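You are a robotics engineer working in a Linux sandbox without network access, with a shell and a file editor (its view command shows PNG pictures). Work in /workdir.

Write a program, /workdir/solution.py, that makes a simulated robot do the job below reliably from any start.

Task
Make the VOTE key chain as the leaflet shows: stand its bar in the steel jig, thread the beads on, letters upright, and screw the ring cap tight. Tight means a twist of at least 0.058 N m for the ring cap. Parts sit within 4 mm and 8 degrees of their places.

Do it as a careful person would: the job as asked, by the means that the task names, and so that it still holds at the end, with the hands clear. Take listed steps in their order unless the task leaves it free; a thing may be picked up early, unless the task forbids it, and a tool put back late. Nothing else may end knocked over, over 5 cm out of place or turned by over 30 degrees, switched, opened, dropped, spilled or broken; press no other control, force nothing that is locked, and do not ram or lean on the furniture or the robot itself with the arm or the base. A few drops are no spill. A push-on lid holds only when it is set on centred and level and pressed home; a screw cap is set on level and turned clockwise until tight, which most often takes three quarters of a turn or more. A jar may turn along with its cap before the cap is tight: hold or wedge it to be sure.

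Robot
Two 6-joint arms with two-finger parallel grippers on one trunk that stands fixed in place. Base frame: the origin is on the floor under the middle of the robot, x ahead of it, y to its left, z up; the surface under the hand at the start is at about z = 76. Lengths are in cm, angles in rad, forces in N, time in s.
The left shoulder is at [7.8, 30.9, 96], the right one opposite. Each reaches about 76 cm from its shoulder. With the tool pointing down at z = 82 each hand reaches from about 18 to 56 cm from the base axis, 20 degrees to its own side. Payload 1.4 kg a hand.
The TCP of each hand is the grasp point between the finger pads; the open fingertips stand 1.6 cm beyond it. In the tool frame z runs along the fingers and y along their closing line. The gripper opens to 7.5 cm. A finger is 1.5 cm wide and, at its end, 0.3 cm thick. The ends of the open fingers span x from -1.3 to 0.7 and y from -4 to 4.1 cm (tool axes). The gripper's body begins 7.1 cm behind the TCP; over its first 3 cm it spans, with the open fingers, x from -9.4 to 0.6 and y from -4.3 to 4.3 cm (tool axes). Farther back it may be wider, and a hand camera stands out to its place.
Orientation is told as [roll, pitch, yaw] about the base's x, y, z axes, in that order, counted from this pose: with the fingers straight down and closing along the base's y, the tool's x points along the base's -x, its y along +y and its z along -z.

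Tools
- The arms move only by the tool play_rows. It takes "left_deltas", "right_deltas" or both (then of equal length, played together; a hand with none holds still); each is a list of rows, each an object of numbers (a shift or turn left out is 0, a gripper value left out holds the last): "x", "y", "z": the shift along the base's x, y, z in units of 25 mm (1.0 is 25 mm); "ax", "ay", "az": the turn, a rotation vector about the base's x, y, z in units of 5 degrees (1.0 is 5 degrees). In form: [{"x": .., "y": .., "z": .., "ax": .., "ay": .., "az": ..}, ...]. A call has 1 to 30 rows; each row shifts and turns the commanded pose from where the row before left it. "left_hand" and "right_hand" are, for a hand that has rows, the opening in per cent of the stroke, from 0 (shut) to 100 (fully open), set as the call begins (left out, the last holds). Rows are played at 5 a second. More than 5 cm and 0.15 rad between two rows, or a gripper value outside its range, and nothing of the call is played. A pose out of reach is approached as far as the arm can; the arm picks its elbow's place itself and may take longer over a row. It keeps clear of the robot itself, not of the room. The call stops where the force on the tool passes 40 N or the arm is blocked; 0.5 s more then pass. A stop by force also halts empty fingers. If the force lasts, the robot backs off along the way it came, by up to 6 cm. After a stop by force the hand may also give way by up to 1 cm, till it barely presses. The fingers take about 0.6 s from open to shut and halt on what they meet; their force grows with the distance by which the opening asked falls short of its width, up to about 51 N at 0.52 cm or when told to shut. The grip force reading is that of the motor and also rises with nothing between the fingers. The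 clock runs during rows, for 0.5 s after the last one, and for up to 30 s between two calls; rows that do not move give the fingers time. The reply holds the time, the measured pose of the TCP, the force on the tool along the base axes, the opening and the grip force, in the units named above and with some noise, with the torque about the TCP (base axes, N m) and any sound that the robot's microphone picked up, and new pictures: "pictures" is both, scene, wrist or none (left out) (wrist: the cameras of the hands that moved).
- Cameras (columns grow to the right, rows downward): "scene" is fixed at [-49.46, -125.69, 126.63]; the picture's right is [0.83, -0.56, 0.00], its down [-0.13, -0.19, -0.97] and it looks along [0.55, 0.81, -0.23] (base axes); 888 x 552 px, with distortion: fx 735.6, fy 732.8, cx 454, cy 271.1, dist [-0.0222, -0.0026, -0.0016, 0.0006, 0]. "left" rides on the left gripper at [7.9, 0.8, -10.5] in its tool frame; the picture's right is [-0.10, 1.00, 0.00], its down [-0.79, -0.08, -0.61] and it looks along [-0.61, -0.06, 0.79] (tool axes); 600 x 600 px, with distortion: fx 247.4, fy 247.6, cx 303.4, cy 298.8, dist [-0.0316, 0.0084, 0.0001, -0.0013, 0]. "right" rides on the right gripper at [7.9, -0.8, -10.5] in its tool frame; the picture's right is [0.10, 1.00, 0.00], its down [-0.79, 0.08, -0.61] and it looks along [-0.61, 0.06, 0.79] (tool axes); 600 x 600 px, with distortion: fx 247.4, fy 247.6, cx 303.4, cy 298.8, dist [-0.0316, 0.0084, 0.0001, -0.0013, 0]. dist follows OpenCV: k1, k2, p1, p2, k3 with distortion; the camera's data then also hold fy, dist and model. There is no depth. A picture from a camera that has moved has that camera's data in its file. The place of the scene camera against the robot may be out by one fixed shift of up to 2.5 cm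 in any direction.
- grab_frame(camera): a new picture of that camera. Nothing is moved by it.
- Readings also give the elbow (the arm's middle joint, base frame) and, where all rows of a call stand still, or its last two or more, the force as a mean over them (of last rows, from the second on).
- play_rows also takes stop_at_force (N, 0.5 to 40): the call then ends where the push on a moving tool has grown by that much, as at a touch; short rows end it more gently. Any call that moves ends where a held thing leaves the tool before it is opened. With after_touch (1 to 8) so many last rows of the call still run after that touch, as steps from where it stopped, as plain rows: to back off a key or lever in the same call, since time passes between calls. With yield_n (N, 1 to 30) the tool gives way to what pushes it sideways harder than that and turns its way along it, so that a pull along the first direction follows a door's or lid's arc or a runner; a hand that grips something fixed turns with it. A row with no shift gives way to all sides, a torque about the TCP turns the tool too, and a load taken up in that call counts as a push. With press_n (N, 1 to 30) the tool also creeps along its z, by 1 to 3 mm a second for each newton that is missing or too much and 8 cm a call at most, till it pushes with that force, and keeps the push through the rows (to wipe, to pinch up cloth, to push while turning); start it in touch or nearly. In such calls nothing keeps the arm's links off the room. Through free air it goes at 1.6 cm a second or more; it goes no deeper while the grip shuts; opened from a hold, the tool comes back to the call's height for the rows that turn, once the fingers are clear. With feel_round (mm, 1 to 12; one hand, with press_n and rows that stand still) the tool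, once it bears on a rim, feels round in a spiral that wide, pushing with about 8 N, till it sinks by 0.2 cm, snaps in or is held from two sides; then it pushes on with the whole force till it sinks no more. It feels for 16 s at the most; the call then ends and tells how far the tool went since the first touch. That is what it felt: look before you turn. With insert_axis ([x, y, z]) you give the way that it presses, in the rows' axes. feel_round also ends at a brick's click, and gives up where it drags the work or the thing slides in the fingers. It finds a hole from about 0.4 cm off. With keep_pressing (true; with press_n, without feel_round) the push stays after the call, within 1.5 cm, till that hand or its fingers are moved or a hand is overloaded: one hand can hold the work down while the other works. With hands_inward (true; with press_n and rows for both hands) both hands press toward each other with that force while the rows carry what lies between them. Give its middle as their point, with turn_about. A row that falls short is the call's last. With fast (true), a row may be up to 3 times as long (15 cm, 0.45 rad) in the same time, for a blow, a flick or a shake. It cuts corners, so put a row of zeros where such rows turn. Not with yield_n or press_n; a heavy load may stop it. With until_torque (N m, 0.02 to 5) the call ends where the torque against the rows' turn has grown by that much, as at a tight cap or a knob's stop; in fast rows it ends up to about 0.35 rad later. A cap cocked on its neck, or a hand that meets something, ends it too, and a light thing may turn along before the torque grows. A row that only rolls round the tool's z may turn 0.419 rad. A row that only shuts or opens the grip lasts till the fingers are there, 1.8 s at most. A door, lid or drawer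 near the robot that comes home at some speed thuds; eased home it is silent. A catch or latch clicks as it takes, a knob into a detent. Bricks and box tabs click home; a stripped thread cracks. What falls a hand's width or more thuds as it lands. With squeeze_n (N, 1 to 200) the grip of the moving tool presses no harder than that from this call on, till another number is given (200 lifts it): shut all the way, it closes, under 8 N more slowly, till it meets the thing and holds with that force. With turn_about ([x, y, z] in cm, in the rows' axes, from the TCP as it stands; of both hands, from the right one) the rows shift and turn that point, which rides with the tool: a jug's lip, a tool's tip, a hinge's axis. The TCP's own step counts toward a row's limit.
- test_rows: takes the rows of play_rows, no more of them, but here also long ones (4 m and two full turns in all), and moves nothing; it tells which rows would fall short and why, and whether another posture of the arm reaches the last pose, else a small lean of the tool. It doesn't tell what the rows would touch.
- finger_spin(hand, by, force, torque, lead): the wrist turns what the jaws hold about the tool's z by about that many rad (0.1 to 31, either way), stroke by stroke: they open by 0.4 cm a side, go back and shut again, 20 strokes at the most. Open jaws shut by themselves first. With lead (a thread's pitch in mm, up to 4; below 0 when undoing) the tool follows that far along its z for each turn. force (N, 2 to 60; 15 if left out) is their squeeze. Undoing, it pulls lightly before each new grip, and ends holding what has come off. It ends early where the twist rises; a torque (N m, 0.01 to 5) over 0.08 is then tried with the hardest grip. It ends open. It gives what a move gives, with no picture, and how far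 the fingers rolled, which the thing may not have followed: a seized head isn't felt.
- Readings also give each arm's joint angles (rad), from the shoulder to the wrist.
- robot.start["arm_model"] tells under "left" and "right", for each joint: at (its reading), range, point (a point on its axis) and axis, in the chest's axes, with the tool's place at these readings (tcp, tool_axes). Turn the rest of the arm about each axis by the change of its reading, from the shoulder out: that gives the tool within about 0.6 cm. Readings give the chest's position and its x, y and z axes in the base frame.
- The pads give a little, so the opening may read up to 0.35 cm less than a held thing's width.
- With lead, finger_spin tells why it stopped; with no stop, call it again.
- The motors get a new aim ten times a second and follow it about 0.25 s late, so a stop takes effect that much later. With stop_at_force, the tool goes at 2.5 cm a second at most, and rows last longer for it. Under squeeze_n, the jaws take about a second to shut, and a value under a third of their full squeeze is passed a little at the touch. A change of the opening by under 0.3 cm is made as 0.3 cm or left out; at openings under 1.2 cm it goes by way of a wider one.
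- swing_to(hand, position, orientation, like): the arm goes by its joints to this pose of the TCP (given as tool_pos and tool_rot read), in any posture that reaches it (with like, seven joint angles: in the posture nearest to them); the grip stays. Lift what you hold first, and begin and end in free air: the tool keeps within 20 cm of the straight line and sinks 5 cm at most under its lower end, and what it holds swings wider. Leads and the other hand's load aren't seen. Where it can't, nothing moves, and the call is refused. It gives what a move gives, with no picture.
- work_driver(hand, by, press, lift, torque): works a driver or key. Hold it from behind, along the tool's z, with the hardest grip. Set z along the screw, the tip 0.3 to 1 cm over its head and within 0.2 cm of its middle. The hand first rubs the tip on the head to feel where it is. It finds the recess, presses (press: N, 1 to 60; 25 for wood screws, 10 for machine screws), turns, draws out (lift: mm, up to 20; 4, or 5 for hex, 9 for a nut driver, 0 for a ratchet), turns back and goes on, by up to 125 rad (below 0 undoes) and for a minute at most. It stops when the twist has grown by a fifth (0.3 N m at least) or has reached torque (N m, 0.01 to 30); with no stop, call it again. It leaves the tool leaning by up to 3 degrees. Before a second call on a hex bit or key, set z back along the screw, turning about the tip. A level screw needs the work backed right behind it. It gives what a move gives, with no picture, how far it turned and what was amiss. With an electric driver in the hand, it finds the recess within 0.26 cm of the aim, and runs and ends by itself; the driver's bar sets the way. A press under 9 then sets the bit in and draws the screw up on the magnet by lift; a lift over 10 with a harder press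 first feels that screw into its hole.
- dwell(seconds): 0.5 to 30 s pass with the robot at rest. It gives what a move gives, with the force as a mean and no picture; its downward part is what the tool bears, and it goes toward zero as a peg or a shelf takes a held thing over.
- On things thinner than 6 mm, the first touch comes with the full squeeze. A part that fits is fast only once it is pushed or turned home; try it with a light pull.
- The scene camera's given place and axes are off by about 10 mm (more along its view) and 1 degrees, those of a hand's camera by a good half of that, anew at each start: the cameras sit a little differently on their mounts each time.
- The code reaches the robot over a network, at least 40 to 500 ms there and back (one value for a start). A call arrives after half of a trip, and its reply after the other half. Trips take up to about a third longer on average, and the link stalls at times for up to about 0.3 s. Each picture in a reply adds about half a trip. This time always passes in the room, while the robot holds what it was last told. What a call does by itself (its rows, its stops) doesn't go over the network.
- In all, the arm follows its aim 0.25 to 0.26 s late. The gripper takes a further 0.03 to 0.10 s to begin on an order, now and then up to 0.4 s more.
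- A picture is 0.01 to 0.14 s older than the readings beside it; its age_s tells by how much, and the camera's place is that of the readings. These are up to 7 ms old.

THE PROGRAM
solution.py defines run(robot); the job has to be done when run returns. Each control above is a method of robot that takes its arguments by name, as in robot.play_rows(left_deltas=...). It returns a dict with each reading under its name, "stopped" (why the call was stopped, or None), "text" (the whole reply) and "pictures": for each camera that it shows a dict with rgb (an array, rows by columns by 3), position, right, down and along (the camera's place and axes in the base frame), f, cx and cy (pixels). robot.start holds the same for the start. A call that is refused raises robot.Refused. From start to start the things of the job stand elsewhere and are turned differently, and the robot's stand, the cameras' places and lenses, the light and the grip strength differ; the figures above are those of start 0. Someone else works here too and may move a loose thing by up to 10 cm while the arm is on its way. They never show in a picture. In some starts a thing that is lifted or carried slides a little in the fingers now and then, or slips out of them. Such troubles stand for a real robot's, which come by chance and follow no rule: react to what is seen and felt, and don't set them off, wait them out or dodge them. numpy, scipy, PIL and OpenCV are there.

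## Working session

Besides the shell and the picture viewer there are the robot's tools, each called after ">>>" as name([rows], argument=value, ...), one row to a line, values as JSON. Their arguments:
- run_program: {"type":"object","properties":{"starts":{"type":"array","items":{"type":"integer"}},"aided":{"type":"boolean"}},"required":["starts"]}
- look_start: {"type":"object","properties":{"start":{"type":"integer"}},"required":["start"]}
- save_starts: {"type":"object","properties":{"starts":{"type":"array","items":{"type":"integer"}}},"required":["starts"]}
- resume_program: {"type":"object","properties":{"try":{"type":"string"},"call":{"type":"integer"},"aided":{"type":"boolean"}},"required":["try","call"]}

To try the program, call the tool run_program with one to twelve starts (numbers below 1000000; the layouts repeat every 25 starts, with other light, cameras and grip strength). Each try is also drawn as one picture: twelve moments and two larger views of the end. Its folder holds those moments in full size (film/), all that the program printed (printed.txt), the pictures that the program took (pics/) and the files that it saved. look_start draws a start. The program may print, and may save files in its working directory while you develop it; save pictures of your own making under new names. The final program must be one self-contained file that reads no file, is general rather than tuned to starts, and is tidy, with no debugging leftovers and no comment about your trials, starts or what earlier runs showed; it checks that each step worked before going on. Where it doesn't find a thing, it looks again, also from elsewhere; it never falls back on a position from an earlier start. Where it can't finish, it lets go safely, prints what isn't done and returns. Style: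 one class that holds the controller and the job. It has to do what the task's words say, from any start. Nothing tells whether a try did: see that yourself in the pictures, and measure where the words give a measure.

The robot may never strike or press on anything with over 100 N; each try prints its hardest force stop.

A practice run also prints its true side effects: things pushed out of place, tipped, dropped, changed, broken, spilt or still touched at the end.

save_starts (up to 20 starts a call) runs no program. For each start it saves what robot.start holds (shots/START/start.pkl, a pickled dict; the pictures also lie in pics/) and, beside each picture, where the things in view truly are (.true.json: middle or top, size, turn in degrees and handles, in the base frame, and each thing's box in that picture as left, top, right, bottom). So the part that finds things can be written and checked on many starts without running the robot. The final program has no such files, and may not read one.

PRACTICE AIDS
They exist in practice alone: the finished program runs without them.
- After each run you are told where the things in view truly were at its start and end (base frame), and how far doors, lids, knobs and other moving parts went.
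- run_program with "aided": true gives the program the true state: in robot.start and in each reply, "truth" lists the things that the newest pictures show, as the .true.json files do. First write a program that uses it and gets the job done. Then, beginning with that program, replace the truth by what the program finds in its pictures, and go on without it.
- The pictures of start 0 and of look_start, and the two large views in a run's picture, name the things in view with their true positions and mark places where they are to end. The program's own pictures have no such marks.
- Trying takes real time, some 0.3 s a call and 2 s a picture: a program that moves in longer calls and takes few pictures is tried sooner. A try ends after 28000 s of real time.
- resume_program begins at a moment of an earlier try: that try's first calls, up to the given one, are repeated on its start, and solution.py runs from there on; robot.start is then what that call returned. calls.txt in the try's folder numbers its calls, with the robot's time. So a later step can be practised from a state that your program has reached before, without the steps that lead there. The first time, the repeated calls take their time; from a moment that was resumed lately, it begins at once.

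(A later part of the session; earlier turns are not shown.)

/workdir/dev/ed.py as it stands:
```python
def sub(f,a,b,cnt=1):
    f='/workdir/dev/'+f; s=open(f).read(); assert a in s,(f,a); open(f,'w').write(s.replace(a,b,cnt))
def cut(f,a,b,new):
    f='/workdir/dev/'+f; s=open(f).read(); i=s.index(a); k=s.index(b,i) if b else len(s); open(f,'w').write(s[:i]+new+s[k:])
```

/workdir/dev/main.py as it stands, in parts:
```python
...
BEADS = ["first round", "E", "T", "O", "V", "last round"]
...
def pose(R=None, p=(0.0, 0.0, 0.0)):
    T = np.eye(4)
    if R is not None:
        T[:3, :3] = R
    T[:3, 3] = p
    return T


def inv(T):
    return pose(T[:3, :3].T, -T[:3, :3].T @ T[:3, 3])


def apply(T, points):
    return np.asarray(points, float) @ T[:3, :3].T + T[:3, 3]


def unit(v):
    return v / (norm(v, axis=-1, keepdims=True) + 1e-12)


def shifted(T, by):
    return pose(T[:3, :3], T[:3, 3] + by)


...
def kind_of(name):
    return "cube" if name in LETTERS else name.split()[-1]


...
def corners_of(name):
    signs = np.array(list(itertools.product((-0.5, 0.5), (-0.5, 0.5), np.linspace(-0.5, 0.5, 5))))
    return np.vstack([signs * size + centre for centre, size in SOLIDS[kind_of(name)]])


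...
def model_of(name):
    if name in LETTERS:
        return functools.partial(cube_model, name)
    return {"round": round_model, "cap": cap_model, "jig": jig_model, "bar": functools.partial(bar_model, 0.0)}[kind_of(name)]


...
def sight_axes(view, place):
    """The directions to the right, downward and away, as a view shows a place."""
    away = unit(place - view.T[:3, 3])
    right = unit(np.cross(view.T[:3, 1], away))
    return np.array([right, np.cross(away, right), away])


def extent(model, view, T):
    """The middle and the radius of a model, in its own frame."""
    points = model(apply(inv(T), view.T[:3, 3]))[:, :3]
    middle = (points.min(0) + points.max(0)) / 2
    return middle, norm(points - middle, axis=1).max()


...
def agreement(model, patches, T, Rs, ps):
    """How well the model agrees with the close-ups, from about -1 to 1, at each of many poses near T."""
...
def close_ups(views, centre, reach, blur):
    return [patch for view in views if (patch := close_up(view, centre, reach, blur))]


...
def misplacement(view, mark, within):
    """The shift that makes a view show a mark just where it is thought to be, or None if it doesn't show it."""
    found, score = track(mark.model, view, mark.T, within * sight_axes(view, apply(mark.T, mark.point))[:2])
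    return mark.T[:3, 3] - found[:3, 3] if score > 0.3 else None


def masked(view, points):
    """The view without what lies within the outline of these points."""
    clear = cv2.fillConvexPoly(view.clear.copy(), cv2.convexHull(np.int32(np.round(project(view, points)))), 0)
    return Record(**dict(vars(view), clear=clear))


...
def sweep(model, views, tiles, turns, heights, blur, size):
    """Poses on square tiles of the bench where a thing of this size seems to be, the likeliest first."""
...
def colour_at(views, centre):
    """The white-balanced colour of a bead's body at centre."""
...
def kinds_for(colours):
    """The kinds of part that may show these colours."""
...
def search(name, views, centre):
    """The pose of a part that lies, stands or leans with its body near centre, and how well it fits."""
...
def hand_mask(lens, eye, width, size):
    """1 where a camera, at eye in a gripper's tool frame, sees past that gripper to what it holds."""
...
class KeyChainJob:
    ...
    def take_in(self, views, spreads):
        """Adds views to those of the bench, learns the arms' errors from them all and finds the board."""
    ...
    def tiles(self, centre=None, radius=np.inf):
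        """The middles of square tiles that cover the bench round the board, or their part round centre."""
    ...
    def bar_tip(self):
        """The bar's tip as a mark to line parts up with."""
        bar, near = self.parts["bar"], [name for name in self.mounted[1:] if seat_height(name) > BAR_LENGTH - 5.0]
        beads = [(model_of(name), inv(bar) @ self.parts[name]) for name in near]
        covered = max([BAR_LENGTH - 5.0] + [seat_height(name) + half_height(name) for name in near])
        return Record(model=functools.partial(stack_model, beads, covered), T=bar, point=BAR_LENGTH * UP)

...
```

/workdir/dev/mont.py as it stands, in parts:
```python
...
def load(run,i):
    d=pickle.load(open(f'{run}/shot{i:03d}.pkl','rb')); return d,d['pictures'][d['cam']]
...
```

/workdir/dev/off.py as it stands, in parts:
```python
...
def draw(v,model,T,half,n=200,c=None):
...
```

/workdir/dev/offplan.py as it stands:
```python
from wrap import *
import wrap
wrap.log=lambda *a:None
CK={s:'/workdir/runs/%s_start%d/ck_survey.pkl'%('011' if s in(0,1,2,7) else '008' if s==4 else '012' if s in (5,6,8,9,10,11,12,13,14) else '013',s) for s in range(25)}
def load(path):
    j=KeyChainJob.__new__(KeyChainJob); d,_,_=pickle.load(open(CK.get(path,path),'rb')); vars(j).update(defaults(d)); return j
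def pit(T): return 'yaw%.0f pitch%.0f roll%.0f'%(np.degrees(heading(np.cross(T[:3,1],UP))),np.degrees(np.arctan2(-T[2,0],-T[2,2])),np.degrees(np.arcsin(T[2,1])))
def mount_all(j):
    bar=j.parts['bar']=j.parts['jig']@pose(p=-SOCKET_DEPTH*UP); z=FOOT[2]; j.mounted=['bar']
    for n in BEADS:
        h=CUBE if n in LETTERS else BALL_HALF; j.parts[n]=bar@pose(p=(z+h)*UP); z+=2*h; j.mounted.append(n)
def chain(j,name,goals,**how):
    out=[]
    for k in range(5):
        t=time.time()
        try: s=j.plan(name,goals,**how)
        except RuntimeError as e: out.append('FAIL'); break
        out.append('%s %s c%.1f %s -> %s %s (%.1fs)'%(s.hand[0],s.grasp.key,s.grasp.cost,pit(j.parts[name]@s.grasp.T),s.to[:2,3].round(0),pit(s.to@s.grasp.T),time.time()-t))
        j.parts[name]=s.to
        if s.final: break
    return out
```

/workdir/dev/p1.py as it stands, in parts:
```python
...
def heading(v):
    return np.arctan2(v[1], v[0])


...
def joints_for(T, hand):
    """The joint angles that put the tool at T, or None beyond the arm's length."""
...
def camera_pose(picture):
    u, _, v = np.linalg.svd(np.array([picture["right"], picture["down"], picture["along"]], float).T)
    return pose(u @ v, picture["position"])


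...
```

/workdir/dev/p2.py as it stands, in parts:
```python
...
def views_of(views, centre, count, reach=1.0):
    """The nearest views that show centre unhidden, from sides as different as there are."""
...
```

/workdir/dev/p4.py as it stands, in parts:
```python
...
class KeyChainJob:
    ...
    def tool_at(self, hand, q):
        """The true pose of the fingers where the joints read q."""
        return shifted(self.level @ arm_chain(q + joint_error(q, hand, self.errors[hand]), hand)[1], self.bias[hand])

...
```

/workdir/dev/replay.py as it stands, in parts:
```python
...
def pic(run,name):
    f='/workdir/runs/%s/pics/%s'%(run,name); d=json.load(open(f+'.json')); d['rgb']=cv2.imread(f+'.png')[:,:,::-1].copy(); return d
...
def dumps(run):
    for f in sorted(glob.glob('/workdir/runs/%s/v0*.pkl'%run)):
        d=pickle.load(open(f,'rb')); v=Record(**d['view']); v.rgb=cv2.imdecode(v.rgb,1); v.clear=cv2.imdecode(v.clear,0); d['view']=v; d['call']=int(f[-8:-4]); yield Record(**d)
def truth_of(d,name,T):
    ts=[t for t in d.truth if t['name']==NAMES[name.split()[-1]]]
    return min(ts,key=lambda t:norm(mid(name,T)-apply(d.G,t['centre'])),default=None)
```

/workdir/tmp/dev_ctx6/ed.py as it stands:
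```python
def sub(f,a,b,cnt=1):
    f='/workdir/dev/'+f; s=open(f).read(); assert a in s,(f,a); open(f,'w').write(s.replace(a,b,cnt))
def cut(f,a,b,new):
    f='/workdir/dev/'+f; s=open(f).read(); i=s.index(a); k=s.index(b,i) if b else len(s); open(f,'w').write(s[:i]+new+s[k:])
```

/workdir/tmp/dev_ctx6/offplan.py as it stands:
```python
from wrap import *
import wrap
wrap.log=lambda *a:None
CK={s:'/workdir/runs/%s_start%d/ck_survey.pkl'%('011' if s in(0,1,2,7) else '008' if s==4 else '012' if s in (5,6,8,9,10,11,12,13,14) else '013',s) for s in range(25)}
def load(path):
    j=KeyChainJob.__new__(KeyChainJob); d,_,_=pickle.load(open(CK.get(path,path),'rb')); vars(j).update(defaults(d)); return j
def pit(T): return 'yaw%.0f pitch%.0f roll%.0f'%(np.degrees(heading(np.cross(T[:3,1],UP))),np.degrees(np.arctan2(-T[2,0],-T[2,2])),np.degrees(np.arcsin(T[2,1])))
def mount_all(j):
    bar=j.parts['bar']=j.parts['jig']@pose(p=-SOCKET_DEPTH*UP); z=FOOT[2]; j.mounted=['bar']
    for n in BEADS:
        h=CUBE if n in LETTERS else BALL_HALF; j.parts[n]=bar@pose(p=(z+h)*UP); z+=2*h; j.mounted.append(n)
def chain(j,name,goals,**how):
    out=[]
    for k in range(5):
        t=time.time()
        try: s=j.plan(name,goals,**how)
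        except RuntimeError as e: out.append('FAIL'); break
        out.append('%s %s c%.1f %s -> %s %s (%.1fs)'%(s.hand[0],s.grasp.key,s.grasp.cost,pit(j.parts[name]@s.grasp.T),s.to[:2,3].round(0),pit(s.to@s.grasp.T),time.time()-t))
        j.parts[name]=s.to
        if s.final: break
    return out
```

```bash
cd /workdir; grep -n "feed\|fit ov" runs/028_start2/log.txt | tail -24 | cut -c1-170; cat dev/ov.py dev/vw.py
```

```text
157: 221  592.5 c358.7        fit ov21 jig_model r s=0.54 turn 0.0 shift [-0.16 -0.03 -0.08] rda [-0.14 -0.12  0.  ]
159: 222  592.5 c358.8        fit ov22 jig_model l s=0.49 turn 0.0 shift [-2.68  0.14  0.68] rda [-2.61  0.93 -0.  ]
160: 222  592.5 c358.9        fit ov23 bar_model(0.0,) l s=0.56 turn 0.0 shift [ 0.66 -0.76 -0.13] rda [ 0.76 -0.12  0.67]
185: 231  646.9 c389.9            fit ov24 round_model r s=0.58 turn 0.0 shift [ 1.39 -0.4  -0.83] rda [-1.31 -1.03 -0.  ]
190: 233  649.4 c390.0            fit ov25 round_model r s=0.49 turn 0.0 shift [-0.4   0.31  0.95] rda [ 0.32  1.03 -0.  ]
195: 235  652.3 c390.1            fit ov26 round_model r s=0.33 turn 0.0 shift [ 0.22 -0.02 -0.19] rda [-0.21 -0.21  0.  ]
202: 239  659.7 c390.2          fit ov27 round_model r s=0.64 turn 0.0 shift [-1.53 -0.14 -0.26] rda [ 1.55 -0.16  0.  ]
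206: 239  659.7 c390.2    feed right [[ 49.75 -24.03  90.3 ] z[-0.  0.  1.]] [[ 49.75 -24.03  80.15] z[-0.  0.  1.]] {} 1.10 0.60 0.12
214: 243  673.4 c391.5          fit ov28 round_model r s=0.50 turn 0.0 shift [ 0.1  -0.33 -0.32] rda [-0.32 -0.35  0.  ]
217: 243  673.4 c391.5        fit ov29 stack_model([], 7.8000 r s=0.59 turn 0.0 shift [0.44 0.05 1.43] rda [-0.24  1.46 -0.23]
219: 244  673.4 c391.6        fit ov30 stack_model([], 7.8000 l s=0.77 turn 0.0 shift [-2.85 -0.72  1.03] rda [-2.82  1.33 -0.09]
220: 244  673.4 c391.6        fit ov31 round_model l s=0.35 turn 0.0 shift [-3.87 -1.99  0.4 ] rda [-3.97  1.16  1.4 ]
226: 246  677.3 c391.7          fit ov32 round_model r s=0.29 turn 0.0 shift [-0.17 -0.89 -2.95] rda [-0.53 -3.04  0.  ]
229: 246  677.3 c391.7        fit ov33 stack_model([], 7.8000 r s=0.59 turn 0.0 shift [-0.29  0.07 -0.72] rda [ 0.24 -0.73  0.12]
231: 247  677.3 c391.9        fit ov34 stack_model([], 7.8000 l s=0.76 turn 0.0 shift [-2.85 -0.71  1.02] rda [-2.82  1.33 -0.09]
232: 247  677.3 c391.9        fit ov35 round_model l s=0.37 turn 0.0 shift [ 3.39  1.7  -0.6 ] rda [ 3.47 -1.23 -1.11]
238: 249  681.0 c392.0          fit ov36 round_model r s=0.39 turn 0.0 shift [ 0.36 -0.88 -0.31] rda [-0.93 -0.37 -0.  ]
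241: 249  681.0 c392.0        fit ov37 stack_model([], 7.8000 r s=0.58 turn 0.0 shift [0.3  0.08 0.96] rda [-0.12  0.99 -0.15]
243: 250  681.0 c392.1        fit ov38 stack_model([], 7.8000 l s=0.75 turn 0.0 shift [-2.84 -0.64  0.83] rda [-2.82  1.12 -0.08]
244: 250  681.0 c392.1        fit ov39 round_model l s=0.28 turn 0.0 shift [ 0.41  0.19 -0.17] rda [ 0.41 -0.24 -0.1 ]
250: 252  684.7 c392.2          fit ov40 round_model r s=0.35 turn 0.0 shift [ 0.28 -1.02 -0.93] rda [-0.98 -1.01 -0.  ]
253: 252  684.7 c392.2        fit ov41 stack_model([], 7.8000 r s=0.57 turn 0.0 shift [-0.49  1.61  0.84] rda [ 1.6   0.97 -0.13]
255: 253  684.7 c392.3        fit ov42 stack_model([], 7.8000 l s=0.75 turn 0.0 shift [-3.02 -0.67  0.84] rda [-3.    1.15 -0.08]
256: 253  684.7 c392.3        fit ov43 round_model l s=0.13 turn 0.0 shift [0.22 0.14 0.42] rda [ 0.27  0.35 -0.22]
import sys,glob,cv2,numpy as np
# ov.py RUN a b [RUN a b ...] -> tmp/a.jpg
ims=[]; A=sys.argv[1:]
for k in range(0,len(A),3):
    for i in range(int(A[k+1]),int(A[k+2])+1):
        f='/workdir/runs/%s/ov%03d.jpg'%(A[k],i); im=cv2.imread(f) if glob.glob(f) else None
        if im is not None: ims+=[im[:,x:x+220] for x in range(0,im.shape[1],220)]
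cols=min(6,len(ims))
while len(ims)%cols: ims.append(np.zeros_like(ims[0]))
cv2.imwrite('/workdir/tmp/a.jpg',np.vstack([np.hstack(ims[i:i+cols]) for i in range(0,len(ims),cols)]),[cv2.IMWRITE_JPEG_QUALITY,90])
# vw.py RUN call.. [-z half]: dumped views (rotated upright, cropped round the fingers) -> tmp/a.jpg
import sys,pickle,cv2,numpy as np
sys.path.insert(0,'/workdir/dev'); from main import *
run=sys.argv[1]; full='-f' in sys.argv; ims=[]
for c in [a for a in sys.argv[2:] if a[0]!='-']:
    d=pickle.load(open('/workdir/runs/%s/v%04d.pkl'%(run,int(c)),'rb')); im=cv2.imdecode(d['view']['rgb'],1)
    if not full: im=cv2.resize(im[160:400,180:420],None,fx=1.75,fy=1.75,interpolation=cv2.INTER_CUBIC)
    im=np.ascontiguousarray(im[::-1,::-1,::-1]); cv2.putText(im,c+d['view']['hand'][0],(5,18),0,0.6,(0,200,255),2); ims.append(im)
n=2 if full else 3
while len(ims)%n and len(ims)>n: ims.append(ims[0]*0)
cv2.imwrite('/workdir/tmp/a.jpg',np.vstack([np.hstack(ims[i:i+n]) for i in range(0,len(ims),n)]))
```

```bash
cd /workdir; python3 dev/ov.py 028_start2 27 32 028_start2 35 36 028_start2 39 40 028_start2 43 43
```

```text
(no output)
```

View /workdir/tmp/a.jpg

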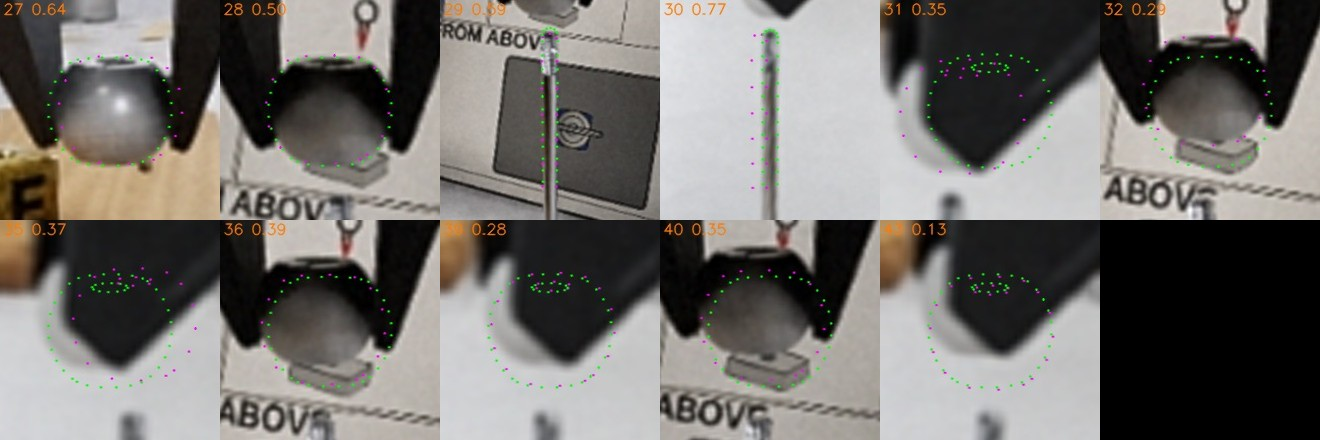

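```bash
cd /workdir
cat > tmp/sidetest.py <<'E'
from replay import *
from main import wrap as wr
def track2(model, view, T, shifts, turn=(0.0, 0.0, 0.0), pivot=(0.0, 0.0, 0.0), trust=0.0, both=True):
    middle, size = extent(model, view, T)
    P=[close_ups([view], apply(T, middle), 1.15 * size + 1.3, blur) for blur in (0.1,0.05)]
    best = np.zeros(3)
    for patches, line, tr in ((P[0]+P[1]*both, np.linspace(-1, 1, 25),trust), (P[1], np.linspace(-0.12, 0.12, 13),0)):
        tries = best + np.array(list(itertools.product(line, line, line[::3] if any(turn) else [0.0])))
        Rs = Rotation.from_rotvec(np.outer(tries[:, 2], turn)).as_matrix() @ T[:3, :3]
        off=tries[:, :2] @ shifts
        ps = apply(T, pivot) + off - Rs @ pivot
        scores = agreement(model, patches, T, Rs, ps)
        k = np.argmax(scores - 0.1 * (tries ** 2).sum(1) - 0.03 * (np.abs(tries[:, 2]) > 1e-6)-tr*np.log1p((off**2).sum(1)/0.15**2))
        best = tries[k]
    return pose(Rs[k], ps[k]), scores[k]
rng=np.random.default_rng(0); R=collections.defaultdict(list); OW=collections.defaultdict(list)
for run in sys.argv[1:]:
    prev=None; seen=collections.Counter()
    for d in dumps(run):
        ld=d.load['right'] if isinstance(d.load,dict) else None
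        if ld is None or ld.name not in BEADS or getattr(ld,'seat',None) is None or d.G is None: prev=None; continue
        if d.view.hand=='right': prev=d; continue
        if prev is None or prev.call!=d.call-1: continue
        seen[ld.name]+=1
        if seen[ld.name]>4: continue
        held=d.tools['right']@ld.T; t=truth_of(d,ld.name,held); tb=truth_of(d,'bar',d.parts['bar'])
        if t is None or tb is None: continue
        true=apply(d.G,t['centre'])-apply(d.G,tb['centre'])+mid('bar',d.parts['bar'])
        if true[2]<90.2: continue
        j=KeyChainJob.__new__(KeyChainJob); j.parts=d.parts; j.mounted=d.mounted; mark=j.bar_tip()
        side=d.view; sh=misplacement(masked(side,apply(held,corners_of(ld.name))),mark,0.9)
        if sh is None: continue
        side.T=shifted(side.T,sh); own=prev.view; _,down,away=sight_axes(own,held[:3,3]); a=unit(away*[1,1,0])
        kind=kind_of(ld.name); swing=(0.35 if kind=='cube' else 0)*d.tools['right'][:3,1]
        e0=(held[:3,3]-true)@a
        ownmask=hand_mask(side.lens,inv(d.tools['left'])@shifted(side.T,-sh),d.widths['left'],(600,600))
        m=hand_mask(side.lens,inv(d.tools['right'])@side.T,d.widths['right'],(600,600))
        V={'old':side.clear,'re':ownmask&m,'re3':ownmask&cv2.erode(m,np.ones((3,3),np.uint8)),'re5':ownmask&cv2.erode(m,np.ones((5,5),np.uint8))}
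        line=[]
        for s0 in (-0.25,0,0.25):
            T0=shifted(held,(s0-e0)/(away@a)*away)
            for nm,cl,rg,tr,both in (('old','old',0.8,0,False),('re','re',0.8,0,True),('re t','re',0.6,0.04,True),('re3 t','re3',0.6,0.04,True),('re5 t','re5',0.6,0.04,True)):
                v=Record(**dict(vars(side),clear=V[cl]))
                T,s=track2(model_of(ld.name),v,T0,np.array([rg*away,0.15*down]),swing,(0,0,0),tr,both)
                R[kind,nm].append(((T[:3,3]-true)@a*10,s,s0*10))
for (k,nm),r in sorted(R.items()):
    r=np.array(r)
    for th in (0.25,0.3,0.36):
        ok=r[:,1]>th; e=r[ok,0]
        print(k,nm,th,'n%d/%d mean%.1f sd%.1f >2.5:%d >3.5:%d'%(ok.sum(),len(r),e.mean(),e.std(),(abs(e)>2.5).sum(),(abs(e)>3.5).sum()),end=' | ')
    print()
E
ls runs | tail -22 | tr '\n' ' '; time ./py tmp/sidetest.py 028_start1 028_start19 028_start20 028_start2 $(cd runs; ls -d 02[3-7]_* )
```

```text
016_start7 017_start7 018_start7 019_start1 019_start13 019_start2 019_start5 020_start1 020_start19 020_start20 020_start5 021_start20 022_start20 023_start20 024_start5 025_start5 026_start5 027_start5 028_start1 028_start19 028_start2 028_start20 cube old 0.25 n125/126 mean0.2 sd0.6 >2.5:0 >3.5:0 | cube old 0.3 n122/126 mean0.2 sd0.6 >2.5:0 >3.5:0 | cube old 0.36 n113/126 mean0.2 sd0.6 >2.5:0 >3.5:0 | 
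cube re 0.25 n126/126 mean0.2 sd0.6 >2.5:0 >3.5:0 | cube re 0.3 n123/126 mean0.2 sd0.6 >2.5:0 >3.5:0 | cube re 0.36 n119/126 mean0.2 sd0.6 >2.5:0 >3.5:0 | 
cube re t 0.25 n124/126 mean0.2 sd0.6 >2.5:0 >3.5:0 | cube re t 0.3 n120/126 mean0.2 sd0.6 >2.5:0 >3.5:0 | cube re t 0.36 n116/126 mean0.2 sd0.6 >2.5:0 >3.5:0 | 
cube re3 t 0.25 n124/126 mean0.3 sd0.5 >2.5:0 >3.5:0 | cube re3 t 0.3 n122/126 mean0.3 sd0.5 >2.5:0 >3.5:0 | cube re3 t 0.36 n112/126 mean0.2 sd0.6 >2.5:0 >3.5:0 | 
cube re5 t 0.25 n124/126 mean0.4 sd0.6 >2.5:1 >3.5:0 | cube re5 t 0.3 n120/126 mean0.3 sd0.6 >2.5:0 >3.5:0 | cube re5 t 0.36 n111/126 mean0.3 sd0.6 >2.5:0 >3.5:0 | 
round old 0.25 n51/66 mean0.4 sd1.5 >2.5:3 >3.5:3 | round old 0.3 n40/66 mean0.3 sd1.5 >2.5:2 >3.5:2 | round old 0.36 n22/66 mean0.8 sd0.6 >2.5:0 >3.5:0 | 
round re 0.25 n53/66 mean0.5 sd1.1 >2.5:3 >3.5:1 | round re 0.3 n39/66 mean0.6 sd0.8 >2.5:0 >3.5:0 | round re 0.36 n27/66 mean0.7 sd0.6 >2.5:0 >3.5:0 | 
round re t 0.25 n50/66 mean0.3 sd1.2 >2.5:2 >3.5:1 | round re t 0.3 n35/66 mean0.5 sd0.9 >2.5:0 >3.5:0 | round re t 0.36 n24/66 mean0.6 sd0.7 >2.5:0 >3.5:0 | 
round re3 t 0.25 n49/66 mean0.5 sd1.0 >2.5:1 >3.5:1 | round re3 t 0.3 n35/66 mean0.7 sd0.6 >2.5:0 >3.5:0 | round re3 t 0.36 n24/66 mean0.7 sd0.6 >2.5:0 >3.5:0 | 
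round re5 t 0.25 n48/66 mean0.6 sd1.0 >2.5:3 >3.5:0 | round re5 t 0.3 n43/66 mean0.6 sd1.0 >2.5:3 >3.5:0 | round re5 t 0.36 n27/66 mean0.8 sd0.8 >2.5:1 >3.5:0 | 
real	1m10.122s
user	1m1.090s
sys	0m5.494s
```

```bash
cd /workdir; for r in 2 20 1; do echo == $r; grep -n " survey\|!!\|  scan\|take_in\|map_bench\|look_for\|close_views" runs/028_start$r/log.txt | cut -c1-150 | sed 's/^[0-9]*://' | tail -22; done; cat dev/offplan.py | head -20
```

```text
== 2
  64  144.1 c 57.9    look_for list8 (list14,list35) list35
  70  185.5 c181.7     = look_for False
 114  298.2 c193.0    look_for list8 (list21) list21
 120  341.3 c239.2     = look_for False
 120  341.3 c239.2  CHECKPOINT survey0_120 call 120
 136  375.0 c242.9    !! RuntimeError('the jig is no longer where it was') @ stand_bar>feed>sight_load
 137  378.9 c243.0  survey
 137  378.9 c243.0    scan
 165  430.2 c246.0    take_in list14 list12
 165  430.2 c251.9    map_bench
 165  430.2 c263.5    close_views
 208  536.0 c271.9     = close_views list21
 208  536.0 c271.9    take_in list21 list9
 208  536.0 c282.5    map_bench
 208  536.0 c284.8    look_for list8 (list14,list35) list35
 208  536.0 c355.2  CHECKPOINT survey0_208 call 208
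 275  740.9 c397.3    !! RuntimeError('the first round is not to be seen in its place') @ thread>leave
 275  740.9 c397.3  survey
 275  740.9 c397.3    scan
 303  791.7 c400.1    take_in list14 list12
 303  791.7 c406.0    map_bench
 303  791.7 c415.8    !! RuntimeError('the jig is not to be seen') @ survey>map_bench
== 20
  64  117.1 c 37.8     = close_views list21
  64  117.1 c 37.8    take_in list21 list9
  64  117.1 c 49.6    map_bench
  64  117.1 c 61.6    look_for list8 (list14,list35) list35
  70  158.0 c194.9  CHECKPOINT survey0_70 call 70
 297  573.0 c273.5    !! RuntimeError('the cap is no longer where it was') @ set_cap>fetch>pick>take_hold
 297  573.0 c273.5  survey
 297  573.0 c273.5    scan
 325  613.3 c276.5    take_in list14 list12
 325  613.3 c280.6    map_bench
 325  613.3 c291.1    !! RuntimeError('the jig is not to be seen') @ survey>map_bench
 325  613.3 c291.1  survey
 325  613.3 c291.1    scan
 353  664.7 c294.2    take_in list14 list12
 353  664.7 c298.5    map_bench
 353  664.7 c304.6    close_views
 396  748.5 c312.8     = close_views list21
 396  748.5 c312.8    take_in list21 list9
 396  748.5 c321.4    map_bench
 396  748.5 c323.1    look_for list8 (list14,list35) list35
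 396  748.5 c335.9  CHECKPOINT survey7_396 call 396
 521 1016.3 c354.1    !! RuntimeError('the cap is no longer where it was') @ screw_cap>take_hold
== 1
 476  860.1 c222.9    take_in list21 list9
 476  860.1 c233.9    map_bench
 488  895.7 c237.8    look_for list8 (list14,list35) list35
 512  989.2 c378.4     = look_for False
 556 1071.9 c388.4    look_for list8 (list21) list21
 556 1071.9 c408.4     = look_for False
 556 1071.9 c408.5  CHECKPOINT survey7_556 call 556
 556 1071.9 c408.5    !! RuntimeError('the cap is not to be found') @ set_cap>fetch
 556 1071.9 c408.5  survey
 556 1071.9 c408.5    scan
 584 1128.3 c411.3    take_in list14 list12
 584 1128.3 c418.1    map_bench
 584 1128.3 c428.8    close_views
 627 1220.0 c436.9     = close_views list21
 627 1220.0 c436.9    take_in list21 list9
 627 1220.0 c448.8    map_bench
 627 1220.0 c450.4    look_for list8 (list14,list35) list35
 633 1261.8 c559.5     = look_for False
 677 1345.1 c569.5    look_for list8 (list21) list21
 677 1345.1 c594.0     = look_for False
 677 1345.1 c594.0  CHECKPOINT survey7_677 call 677
 677 1345.1 c594.0    !! RuntimeError('the cap is not to be found') @ set_cap>fetch
from wrap import *
import wrap
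wrap.log=lambda *a:None
CK={s:'/workdir/runs/%s_start%d/ck_survey.pkl'%('011' if s in(0,1,2,7) else '008' if s==4 else '012' if s in (5,6,8,9,10,11,12,13,14) else '013',s) for s in range(25)}
def load(path):
    j=KeyChainJob.__new__(KeyChainJob); d,_,_=pickle.load(open(CK.get(path,path),'rb')); vars(j).update(defaults(d)); return j
def pit(T): return 'yaw%.0f pitch%.0f roll%.0f'%(np.degrees(heading(np.cross(T[:3,1],UP))),np.degrees(np.arctan2(-T[2,0],-T[2,2])),np.degrees(np.arcsin(T[2,1])))
def mount_all(j):
    bar=j.parts['bar']=j.parts['jig']@pose(p=-SOCKET_DEPTH*UP); z=FOOT[2]; j.mounted=['bar']
    for n in BEADS:
        h=CUBE if n in LETTERS else BALL_HALF; j.parts[n]=bar@pose(p=(z+h)*UP); z+=2*h; j.mounted.append(n)
def chain(j,name,goals,**how):
    out=[]
    for k in range(5):
        t=time.time()
        try: s=j.plan(name,goals,**how)
        except RuntimeError as e: out.append('FAIL'); break
        out.append('%s %s c%.1f %s -> %s %s (%.1fs)'%(s.hand[0],s.grasp.key,s.grasp.cost,pit(j.parts[name]@s.grasp.T),s.to[:2,3].round(0),pit(s.to@s.grasp.T),time.time()-t))
        j.parts[name]=s.to
        if s.final: break
```

```bash
cd /workdir; cat >> dev/replay.py <<'E'
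def views_between(run,j,a,b,widths=(7.5,)):
    views=[]
    for f in sorted(glob.glob('/workdir/runs/%s/pics/*.json'%run),key=lambda f:int(os.path.basename(f).split('_')[0])):
        name=os.path.basename(f)[:-5]; k,h=name.split('_')[:2]
        if a<int(k)<=b and h in HANDS:
            p=pic(run,name); q=joints_for(camera_pose(p)@inv(j.mount[h]),h); j.bias[h]=np.zeros(3)
            m=np.minimum.reduce([hand_mask(j.lens[h],j.eye(h),w,j.size) for w in widths])
            views.append(Record(hand=h,rgb=p['rgb'],lens=j.lens[h],q=q,mount=j.mount[h],T=j.tool_at(h,q)@j.eye(h),clear=m))
    return views
def last_ck(run,call):
    return max((f for f in glob.glob('/workdir/runs/%s/ck_*.pkl'%run) if int(f.split('_')[-1][:-4])<=call),key=lambda f:int(f.split('_')[-1][:-4]))
def sheet(views,model,T,half,c=None,out='/workdir/tmp/a.jpg',n=220):
    ims=[draw(v,model,T,half,n,c) for v in views]
    while len(ims)%6 and len(ims)>6: ims.append(ims[0]*0)
    cv2.imwrite(out,np.vstack([np.hstack(ims[i:i+6]) for i in range(0,len(ims),6)])[:,:,::-1])
E
cat > tmp/jigtest.py <<'E'
from replay import *
for run,a,b in (('028_start2',275,303),('028_start20',297,325),('028_start20',325,353)):
    j=load(last_ck(run,a)); known=j.parts['jig']
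    j.high,j.views,j.pairs=views_between(run,j,a,b,(7.5,2.5)),[],[]
    j.take_in(j.high,(20, 12, 8, 5, 3, 2, 1.5, 1, 0.7, 0.5, 0.5, 0.5))
    model=functools.partial(jig_model,empty=False); tiles=j.tiles(); turns=[rz(a) for a in rad(np.arange(0, 180, 15))]
    opts=sweep(model,j.views,tiles,turns,(TABLE + JIG[2] - tiles[0][2],),0.5,5.0)
    print(run,len(j.high),'known',known[:2,3])
    for T in opts[:6]+[known]:
        F,s=fit(model, views_of(j.views, T[:3, 3], 7, 2.0), T, SLIDING, blurs=(0.4, 0.2, 0.1, 0.06))
        print('  ',T[:2,3],'->',F[:2,3],'%.0f'%np.degrees(heading(F[:3,0])),'%.2f'%s)
    if a==297: sheet(views_of(j.views, T[:3, 3], 6, 2.0),model,F,7)
E
./py tmp/jigtest.py
```

```text
Traceback (most recent call last):
  File "/workdir/tmp/jigtest.py", line 5, in <module>
    j.take_in(j.high,(20, 12, 8, 5, 3, 2, 1.5, 1, 0.7, 0.5, 0.5, 0.5))
    ~~~~~~~~~^^^^^^^^^^^^^^^^^^^^^^^^^^^^^^^^^^^^^^^^^^^^^^^^^^^^^^^^^
  File "/workdir/dev/wrap.py", line 81, in g
    try: r=f(self,*a,**k)
           ~^^^^^^^^^^^^^
  File "/workdir/dev/main.py", line 1335, in take_in
    raise RuntimeError("the board is not to be seen")
RuntimeError: the board is not to be seen
```

View /workdir/tmp/a.jpg

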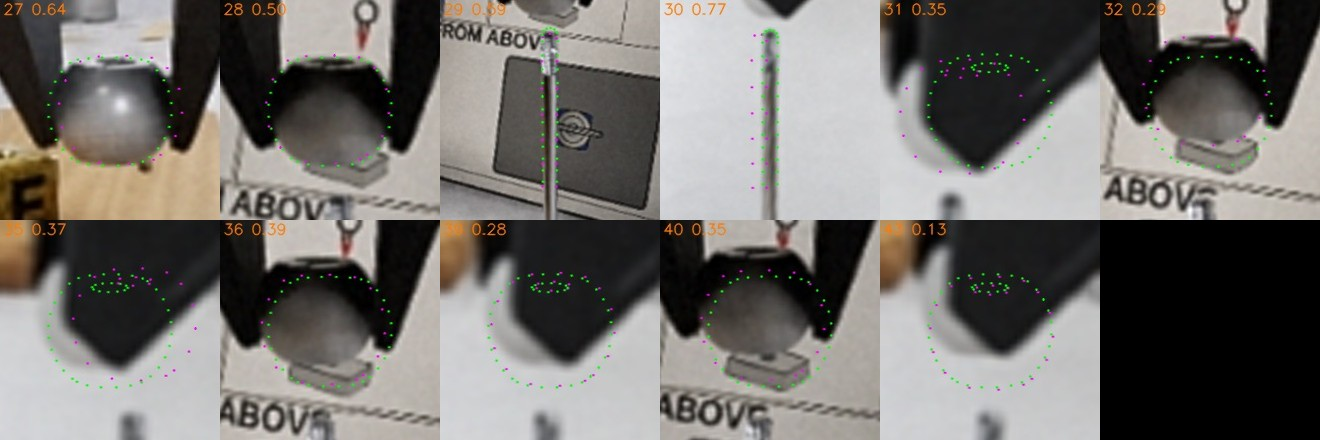

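```bash
cd /workdir; ls runs/028_start2/pics | grep json | tr '\n' ' ' | sed 's/.json//g; s/_right/r/g; s/_left/l/g' | cut -c1-900; echo; sed -n '274,282p' runs/028_start2/calls.txt | cut -c1-150; cat runs/028_start2/pics/$(ls runs/028_start2/pics | grep json | tail -1) | cut -c1-600
```

```text
000l 000r 000_scene 002r 003l 006r 007l 009r 011l 013r 014l 017r 018l 020r 022l 024r 026l 029l 031l 034l 036l 039l 041l 044l 047l 049l 052l 057r 059r 062r 064r 067r 069r 072r 074r 076r 079r 082r 085r 087r 089r 092l 094l 097l 099l 101l 104l 106l 110l 112l 114l 117l 120r 123r 125r 127r 130r 132r 134r 136r 139r 141r 144r 146r 148r 150r 153r 155r 157r 161r 166r 169r 171l 173r 176l 178r 180l 182r 184l 186r 188l 191r 193l 195r 197l 200l 202l 204l 206l 208l 210l 212l 215l 217l 219l 222r 224r 227r 229r 231r 233r 235r 237r 239r 241r 244r 249r 250l 252r 253l 255r 256l 258r 259l 265r 266l 270r 272r 274r 278r 282r 284l 286r 287l 289r 290l 292r 293l 299r 300l 303l 308r 310r 312r 314r 316r 318r 321l 323r 325l 327r 329l 331r 333l 335r 337l 339r 341l 343r 346l 

274 740.9 s play_rows
275 741.3 s grab_frame
276 745.5 s play_rows
277 746.0 s grab_frame
278 748.3 s play_rows
279 748.8 s grab_frame
280 751.8 s play_rows
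281 752.3 s grab_frame
282 755.7 s play_rows
{"position": [26.8, 13.63, 100.13], "right": [-0.4614, 0.8835, 0.0801], "down": [0.3355, 0.0902, 0.9377], "along": [0.8213, 0.4596, -0.3381], "f": 247.4, "cx": 303.4, "cy": 298.8, "fy": 247.6, "dist": [-0.0316, 0.0084, 0.0001, -0.0013, 0], "model": "radial", "age_s": 0.019}
```

```bash
cd /workdir; python3 - <<'E'
import sys; sys.path.insert(0,'/workdir/dev')
from ed import *
cut('replay.py',"    views=[]\n    for f in sorted(glob.glob('/workdir/runs/%s/pics/*.json'%run),key","            p=pic(run,name); q=joints_for(camera_pose(p)@inv(j.mount[h]),h); j.bias","""    views=[]; calls=[int(l.split()[0]) for l in open('/workdir/runs/%s/calls.txt'%run) if 'grab_frame' in l]
    fs=[f for f in sorted(glob.glob('/workdir/runs/%s/pics/*.json'%run),key=lambda f:int(os.path.basename(f).split('_')[0])) if not os.path.basename(f).startswith('000')]
    for k,f in zip(calls[-len(fs):],fs):
        name=os.path.basename(f)[:-5]; h=name.split('_')[1]
        if a<k<=b and h in HANDS:
""")
E
./py tmp/jigtest.py
```

```text
028_start2 14 known [ 49.75 -24.03]
   [48.65 -5.99] -> [48.77 -6.12] 90 0.29
   [64.93 28.87] -> [64.62 29.23] 85 0.22
   [48.99 10.11] -> [48.54 10.25] 91 0.21
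   [42.4  -0.84] -> [42.71 -0.72] 90 0.28
   [ 49.36 -23.78] -> [ 49.86 -24.15] 22 0.51
   [65.48 22.17] -> [64.95 23.44] 93 0.19
   [ 49.75 -24.03] -> [ 49.86 -24.15] 22 0.51
028_start20 14 known [ 45.83 -24.5 ]
   [41.43 -8.96] -> [41.88 -9.36] 89 0.23
   [43.5   9.33] -> [43.34  9.87] -0 0.14
   [ 45.71 -24.2 ] -> [ 46.08 -24.41] 49 0.44
   [47.77 -7.41] -> [48.33 -7.41] 90 0.28
   [58.52 27.  ] -> [58.64 26.99] 92 0.17
   [ 54.55 -21.64] -> [ 55.14 -21.04] 89 0.25
   [ 45.83 -24.5 ] -> [ 46.07 -24.41] 49 0.44
028_start20 14 known [ 45.83 -24.5 ]
   [41.43 -8.54] -> [41.62 -8.88] 89 0.22
   [43.5   9.75] -> [43.37  9.74] -1 0.13
   [ 45.71 -24.27] -> [ 45.81 -24.38] 49 0.45
   [59.01 26.93] -> [58.9 27.3] 88 0.19
   [ 54.54 -20.72] -> [ 54.86 -20.83] 89 0.26
   [53.75  5.77] -> [54.58  5.36] 89 0.16
   [ 45.83 -24.5 ] -> [ 45.81 -24.38] 49 0.45
```

View /workdir/tmp/a.jpg

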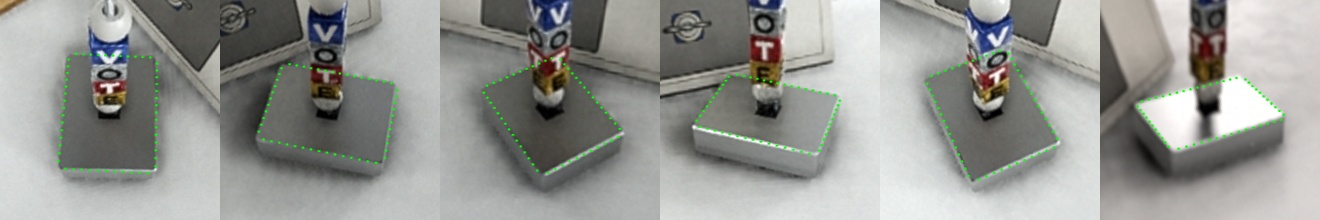

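```bash
cd /workdir; sed -n '/look_for/,/CHECKPOINT survey0_120/p' runs/028_start2/log.txt | head -30 | cut -c1-200; cat > tmp/rt.py <<'E'
from replay import *
run='028_start2'; j=load(last_ck(run,120)); G=j.G
j.high,j.views,j.pairs=views_between(run,j,0,21),[],[]
j.take_in(j.high+views_between(run,j,21,64),(6,4,3,2,1.5,1,0.7,0.5,0.5))
late=views_between(run,j,64,120); print(len(j.views),len(late),{n:T[:3,3] for n,T in j.parts.items()})
p=apply(G,[56.9,-8.7,76.7])
for vs in (j.high,j.views,late[:3],late[3:24],late[24:]):
    seen=views_of(vs,p,6)
    if len(seen)<2: continue
    T,s=search('round',seen,p); ls=sweep(lump_model,vs,j.tiles(p,TILE),[np.eye(3)],(0.0,0.8),0.2,1.0)
    print(len(vs),[int(norm(v.T[:3,3]-p)) for v in seen],T[:3,3]-p,T[:3,2],'%.2f'%s,kinds_for(colour_at(seen,p)),[l[:3,3]-p for l in ls[:3]])
a=views_of(j.views,p,6); b=views_of(late,p,6)
ims=[draw(v,round_model,search('round',vs,p)[0],2.5) for vs in (a,b) for v in vs]
cv2.imwrite('tmp/a.jpg',np.vstack([np.hstack(ims[:6]),np.hstack(ims[6:])])[:,:,::-1])
E
./py tmp/rt.py
```

```text
  64  144.1 c 57.9    look_for list8 (list14,list35) list35
  64  144.1 c 60.3      identify list8 list35 list21 0.42
  64  144.1 c144.4       = identify ([57.57 -8.13 76.8 ])
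  64  144.1 c147.3      identify list8 list35 list8 0.42
  64  144.1 c176.5       = identify ()
  70  185.5 c178.1      identify list8 ({hand=right},{hand=right},{hand=right}) ([57.57 -8.13 76.8 ]) 0.36
  70  185.5 c181.7       = identify ([57.57 -8.13 76.8 ])
  70  185.5 c181.7     = look_for False
  84  220.6 c184.9    park right
  93  244.4 c187.1    park left
 114  298.2 c193.0    look_for list8 (list21) list21
 114  298.2 c196.0      identify list8 list21 list15 0.42
 114  298.2 c234.6       = identify ([57.57 -8.33 76.8 ])
 120  341.3 c236.5      identify list8 ({hand=right},{hand=right},{hand=right}) ([57.57 -8.33 76.8 ]) 0.36
 120  341.3 c239.2       = identify ([57.57 -8.33 76.8 ])
 120  341.3 c239.2     = look_for False
 120  341.3 c239.2  ERR mm jig [ 0 -1  0] bar [ 0 -1  0] first round [0 0 1] T [0 1 0] cap [0 1 1] V [0 1 1] E [0 0 1] O [1 1 0]
 120  341.3 c239.2  CHECKPOINT survey0_120 call 120
 208  536.0 c284.8    look_for list8 (list14,list35) list35
 208  536.0 c286.5      identify list8 list35 list21 0.42
 208  536.0 c348.0       = identify ([52.69 10.71 77.6 ])
 208  536.0 c350.0      identify list8 list35 list4 0.42
 208  536.0 c355.2       = identify ()
 208  536.0 c355.2  ERR mm bar [  1   1 -36] jig [0 0 0] first round [-1  0  0] T [0 1 0] cap [-1  0  1] V [0 0 0] last round [-1 -1  1] E [0 0 0] O [1 0 0]
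 208  536.0 c355.2  CHECKPOINT survey0_208 call 208
 208  536.0 c355.2  stand_bar
 208  536.0 c355.2    fetch bar list4 80.20
 208  536.0 c355.2      plan bar list4 80.20 set
 208  536.0 c356.2       = plan {key=(right,(shaft,28,1)) grasp={key=(shaft,28,1) opening=2.00 cost=0.00} to=[[ 49.75 -24.03  76.8 ] z[0. 0. 1.]] final=True}
 208  536.0 c356.2     = fetch (right,[[ 49.75 -24.03  76.8 ] z[0. 0. 1.]])
35 27 {'jig': array([ 48.99, -17.76,  78.2 ]), 'bar': array([54.23, -8.39, 76.8 ]), 'first round': array([54.09, -4.86, 77.56]), 'T': array([44.88,  9.33, 76.84]), 'cap': array([51.11, -9.81, 78.02]), 'V': array([45.06,  4.2 , 76.85]), 'E': array([51.46, -0.74, 77.66]), 'O': array([54.04, 11.33, 77.59])}
14 [35, 39, 37, 44, 41, 39] [-0.02 -0.07  0.11] [-0.    0.06  1.  ] 0.38 ['round', 'O', 'cap', 'E'] [array([0.02, 0.07, 0.1 ]), array([-3.18, -0.19,  0.9 ]), array([-2.38, -2.19,  0.1 ])]
35 [15, 16, 16, 20, 23, 23] [-0.06 -0.06  0.1 ] [ 0.   -0.01  1.  ] 0.45 ['round', 'O', 'cap', 'E'] [array([ 0.02, -0.13,  0.1 ]), array([-3.18, -0.19,  0.9 ])]
3 [16, 16, 16] [ 0.15  0.03 -0.04] [ 0.04 -0.01  1.  ] 0.40 ['round', 'O', 'cap', 'E'] [array([0.22, 0.07, 0.1 ]), array([-3.18, -0.19,  0.9 ]), array([-1.98,  0.61,  0.1 ])]
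21 [18, 20, 24, 25, 22, 22] [ 0.07 -0.03  0.09] [-0.15  0.05  0.99] 0.41 ['round', 'O', 'cap', 'E'] [array([ 0.02, -0.13,  0.1 ]), array([-2.58, -0.79,  0.9 ])]
3 [16, 16, 16] [ 0.25 -0.03 -0.01] [-0.1   0.05  0.99] 0.42 ['round', 'O', 'cap', 'E'] [array([0.22, 0.07, 0.1 ]), array([-3.18, -0.19,  0.9 ]), array([-2.18, -2.19,  0.1 ])]
```

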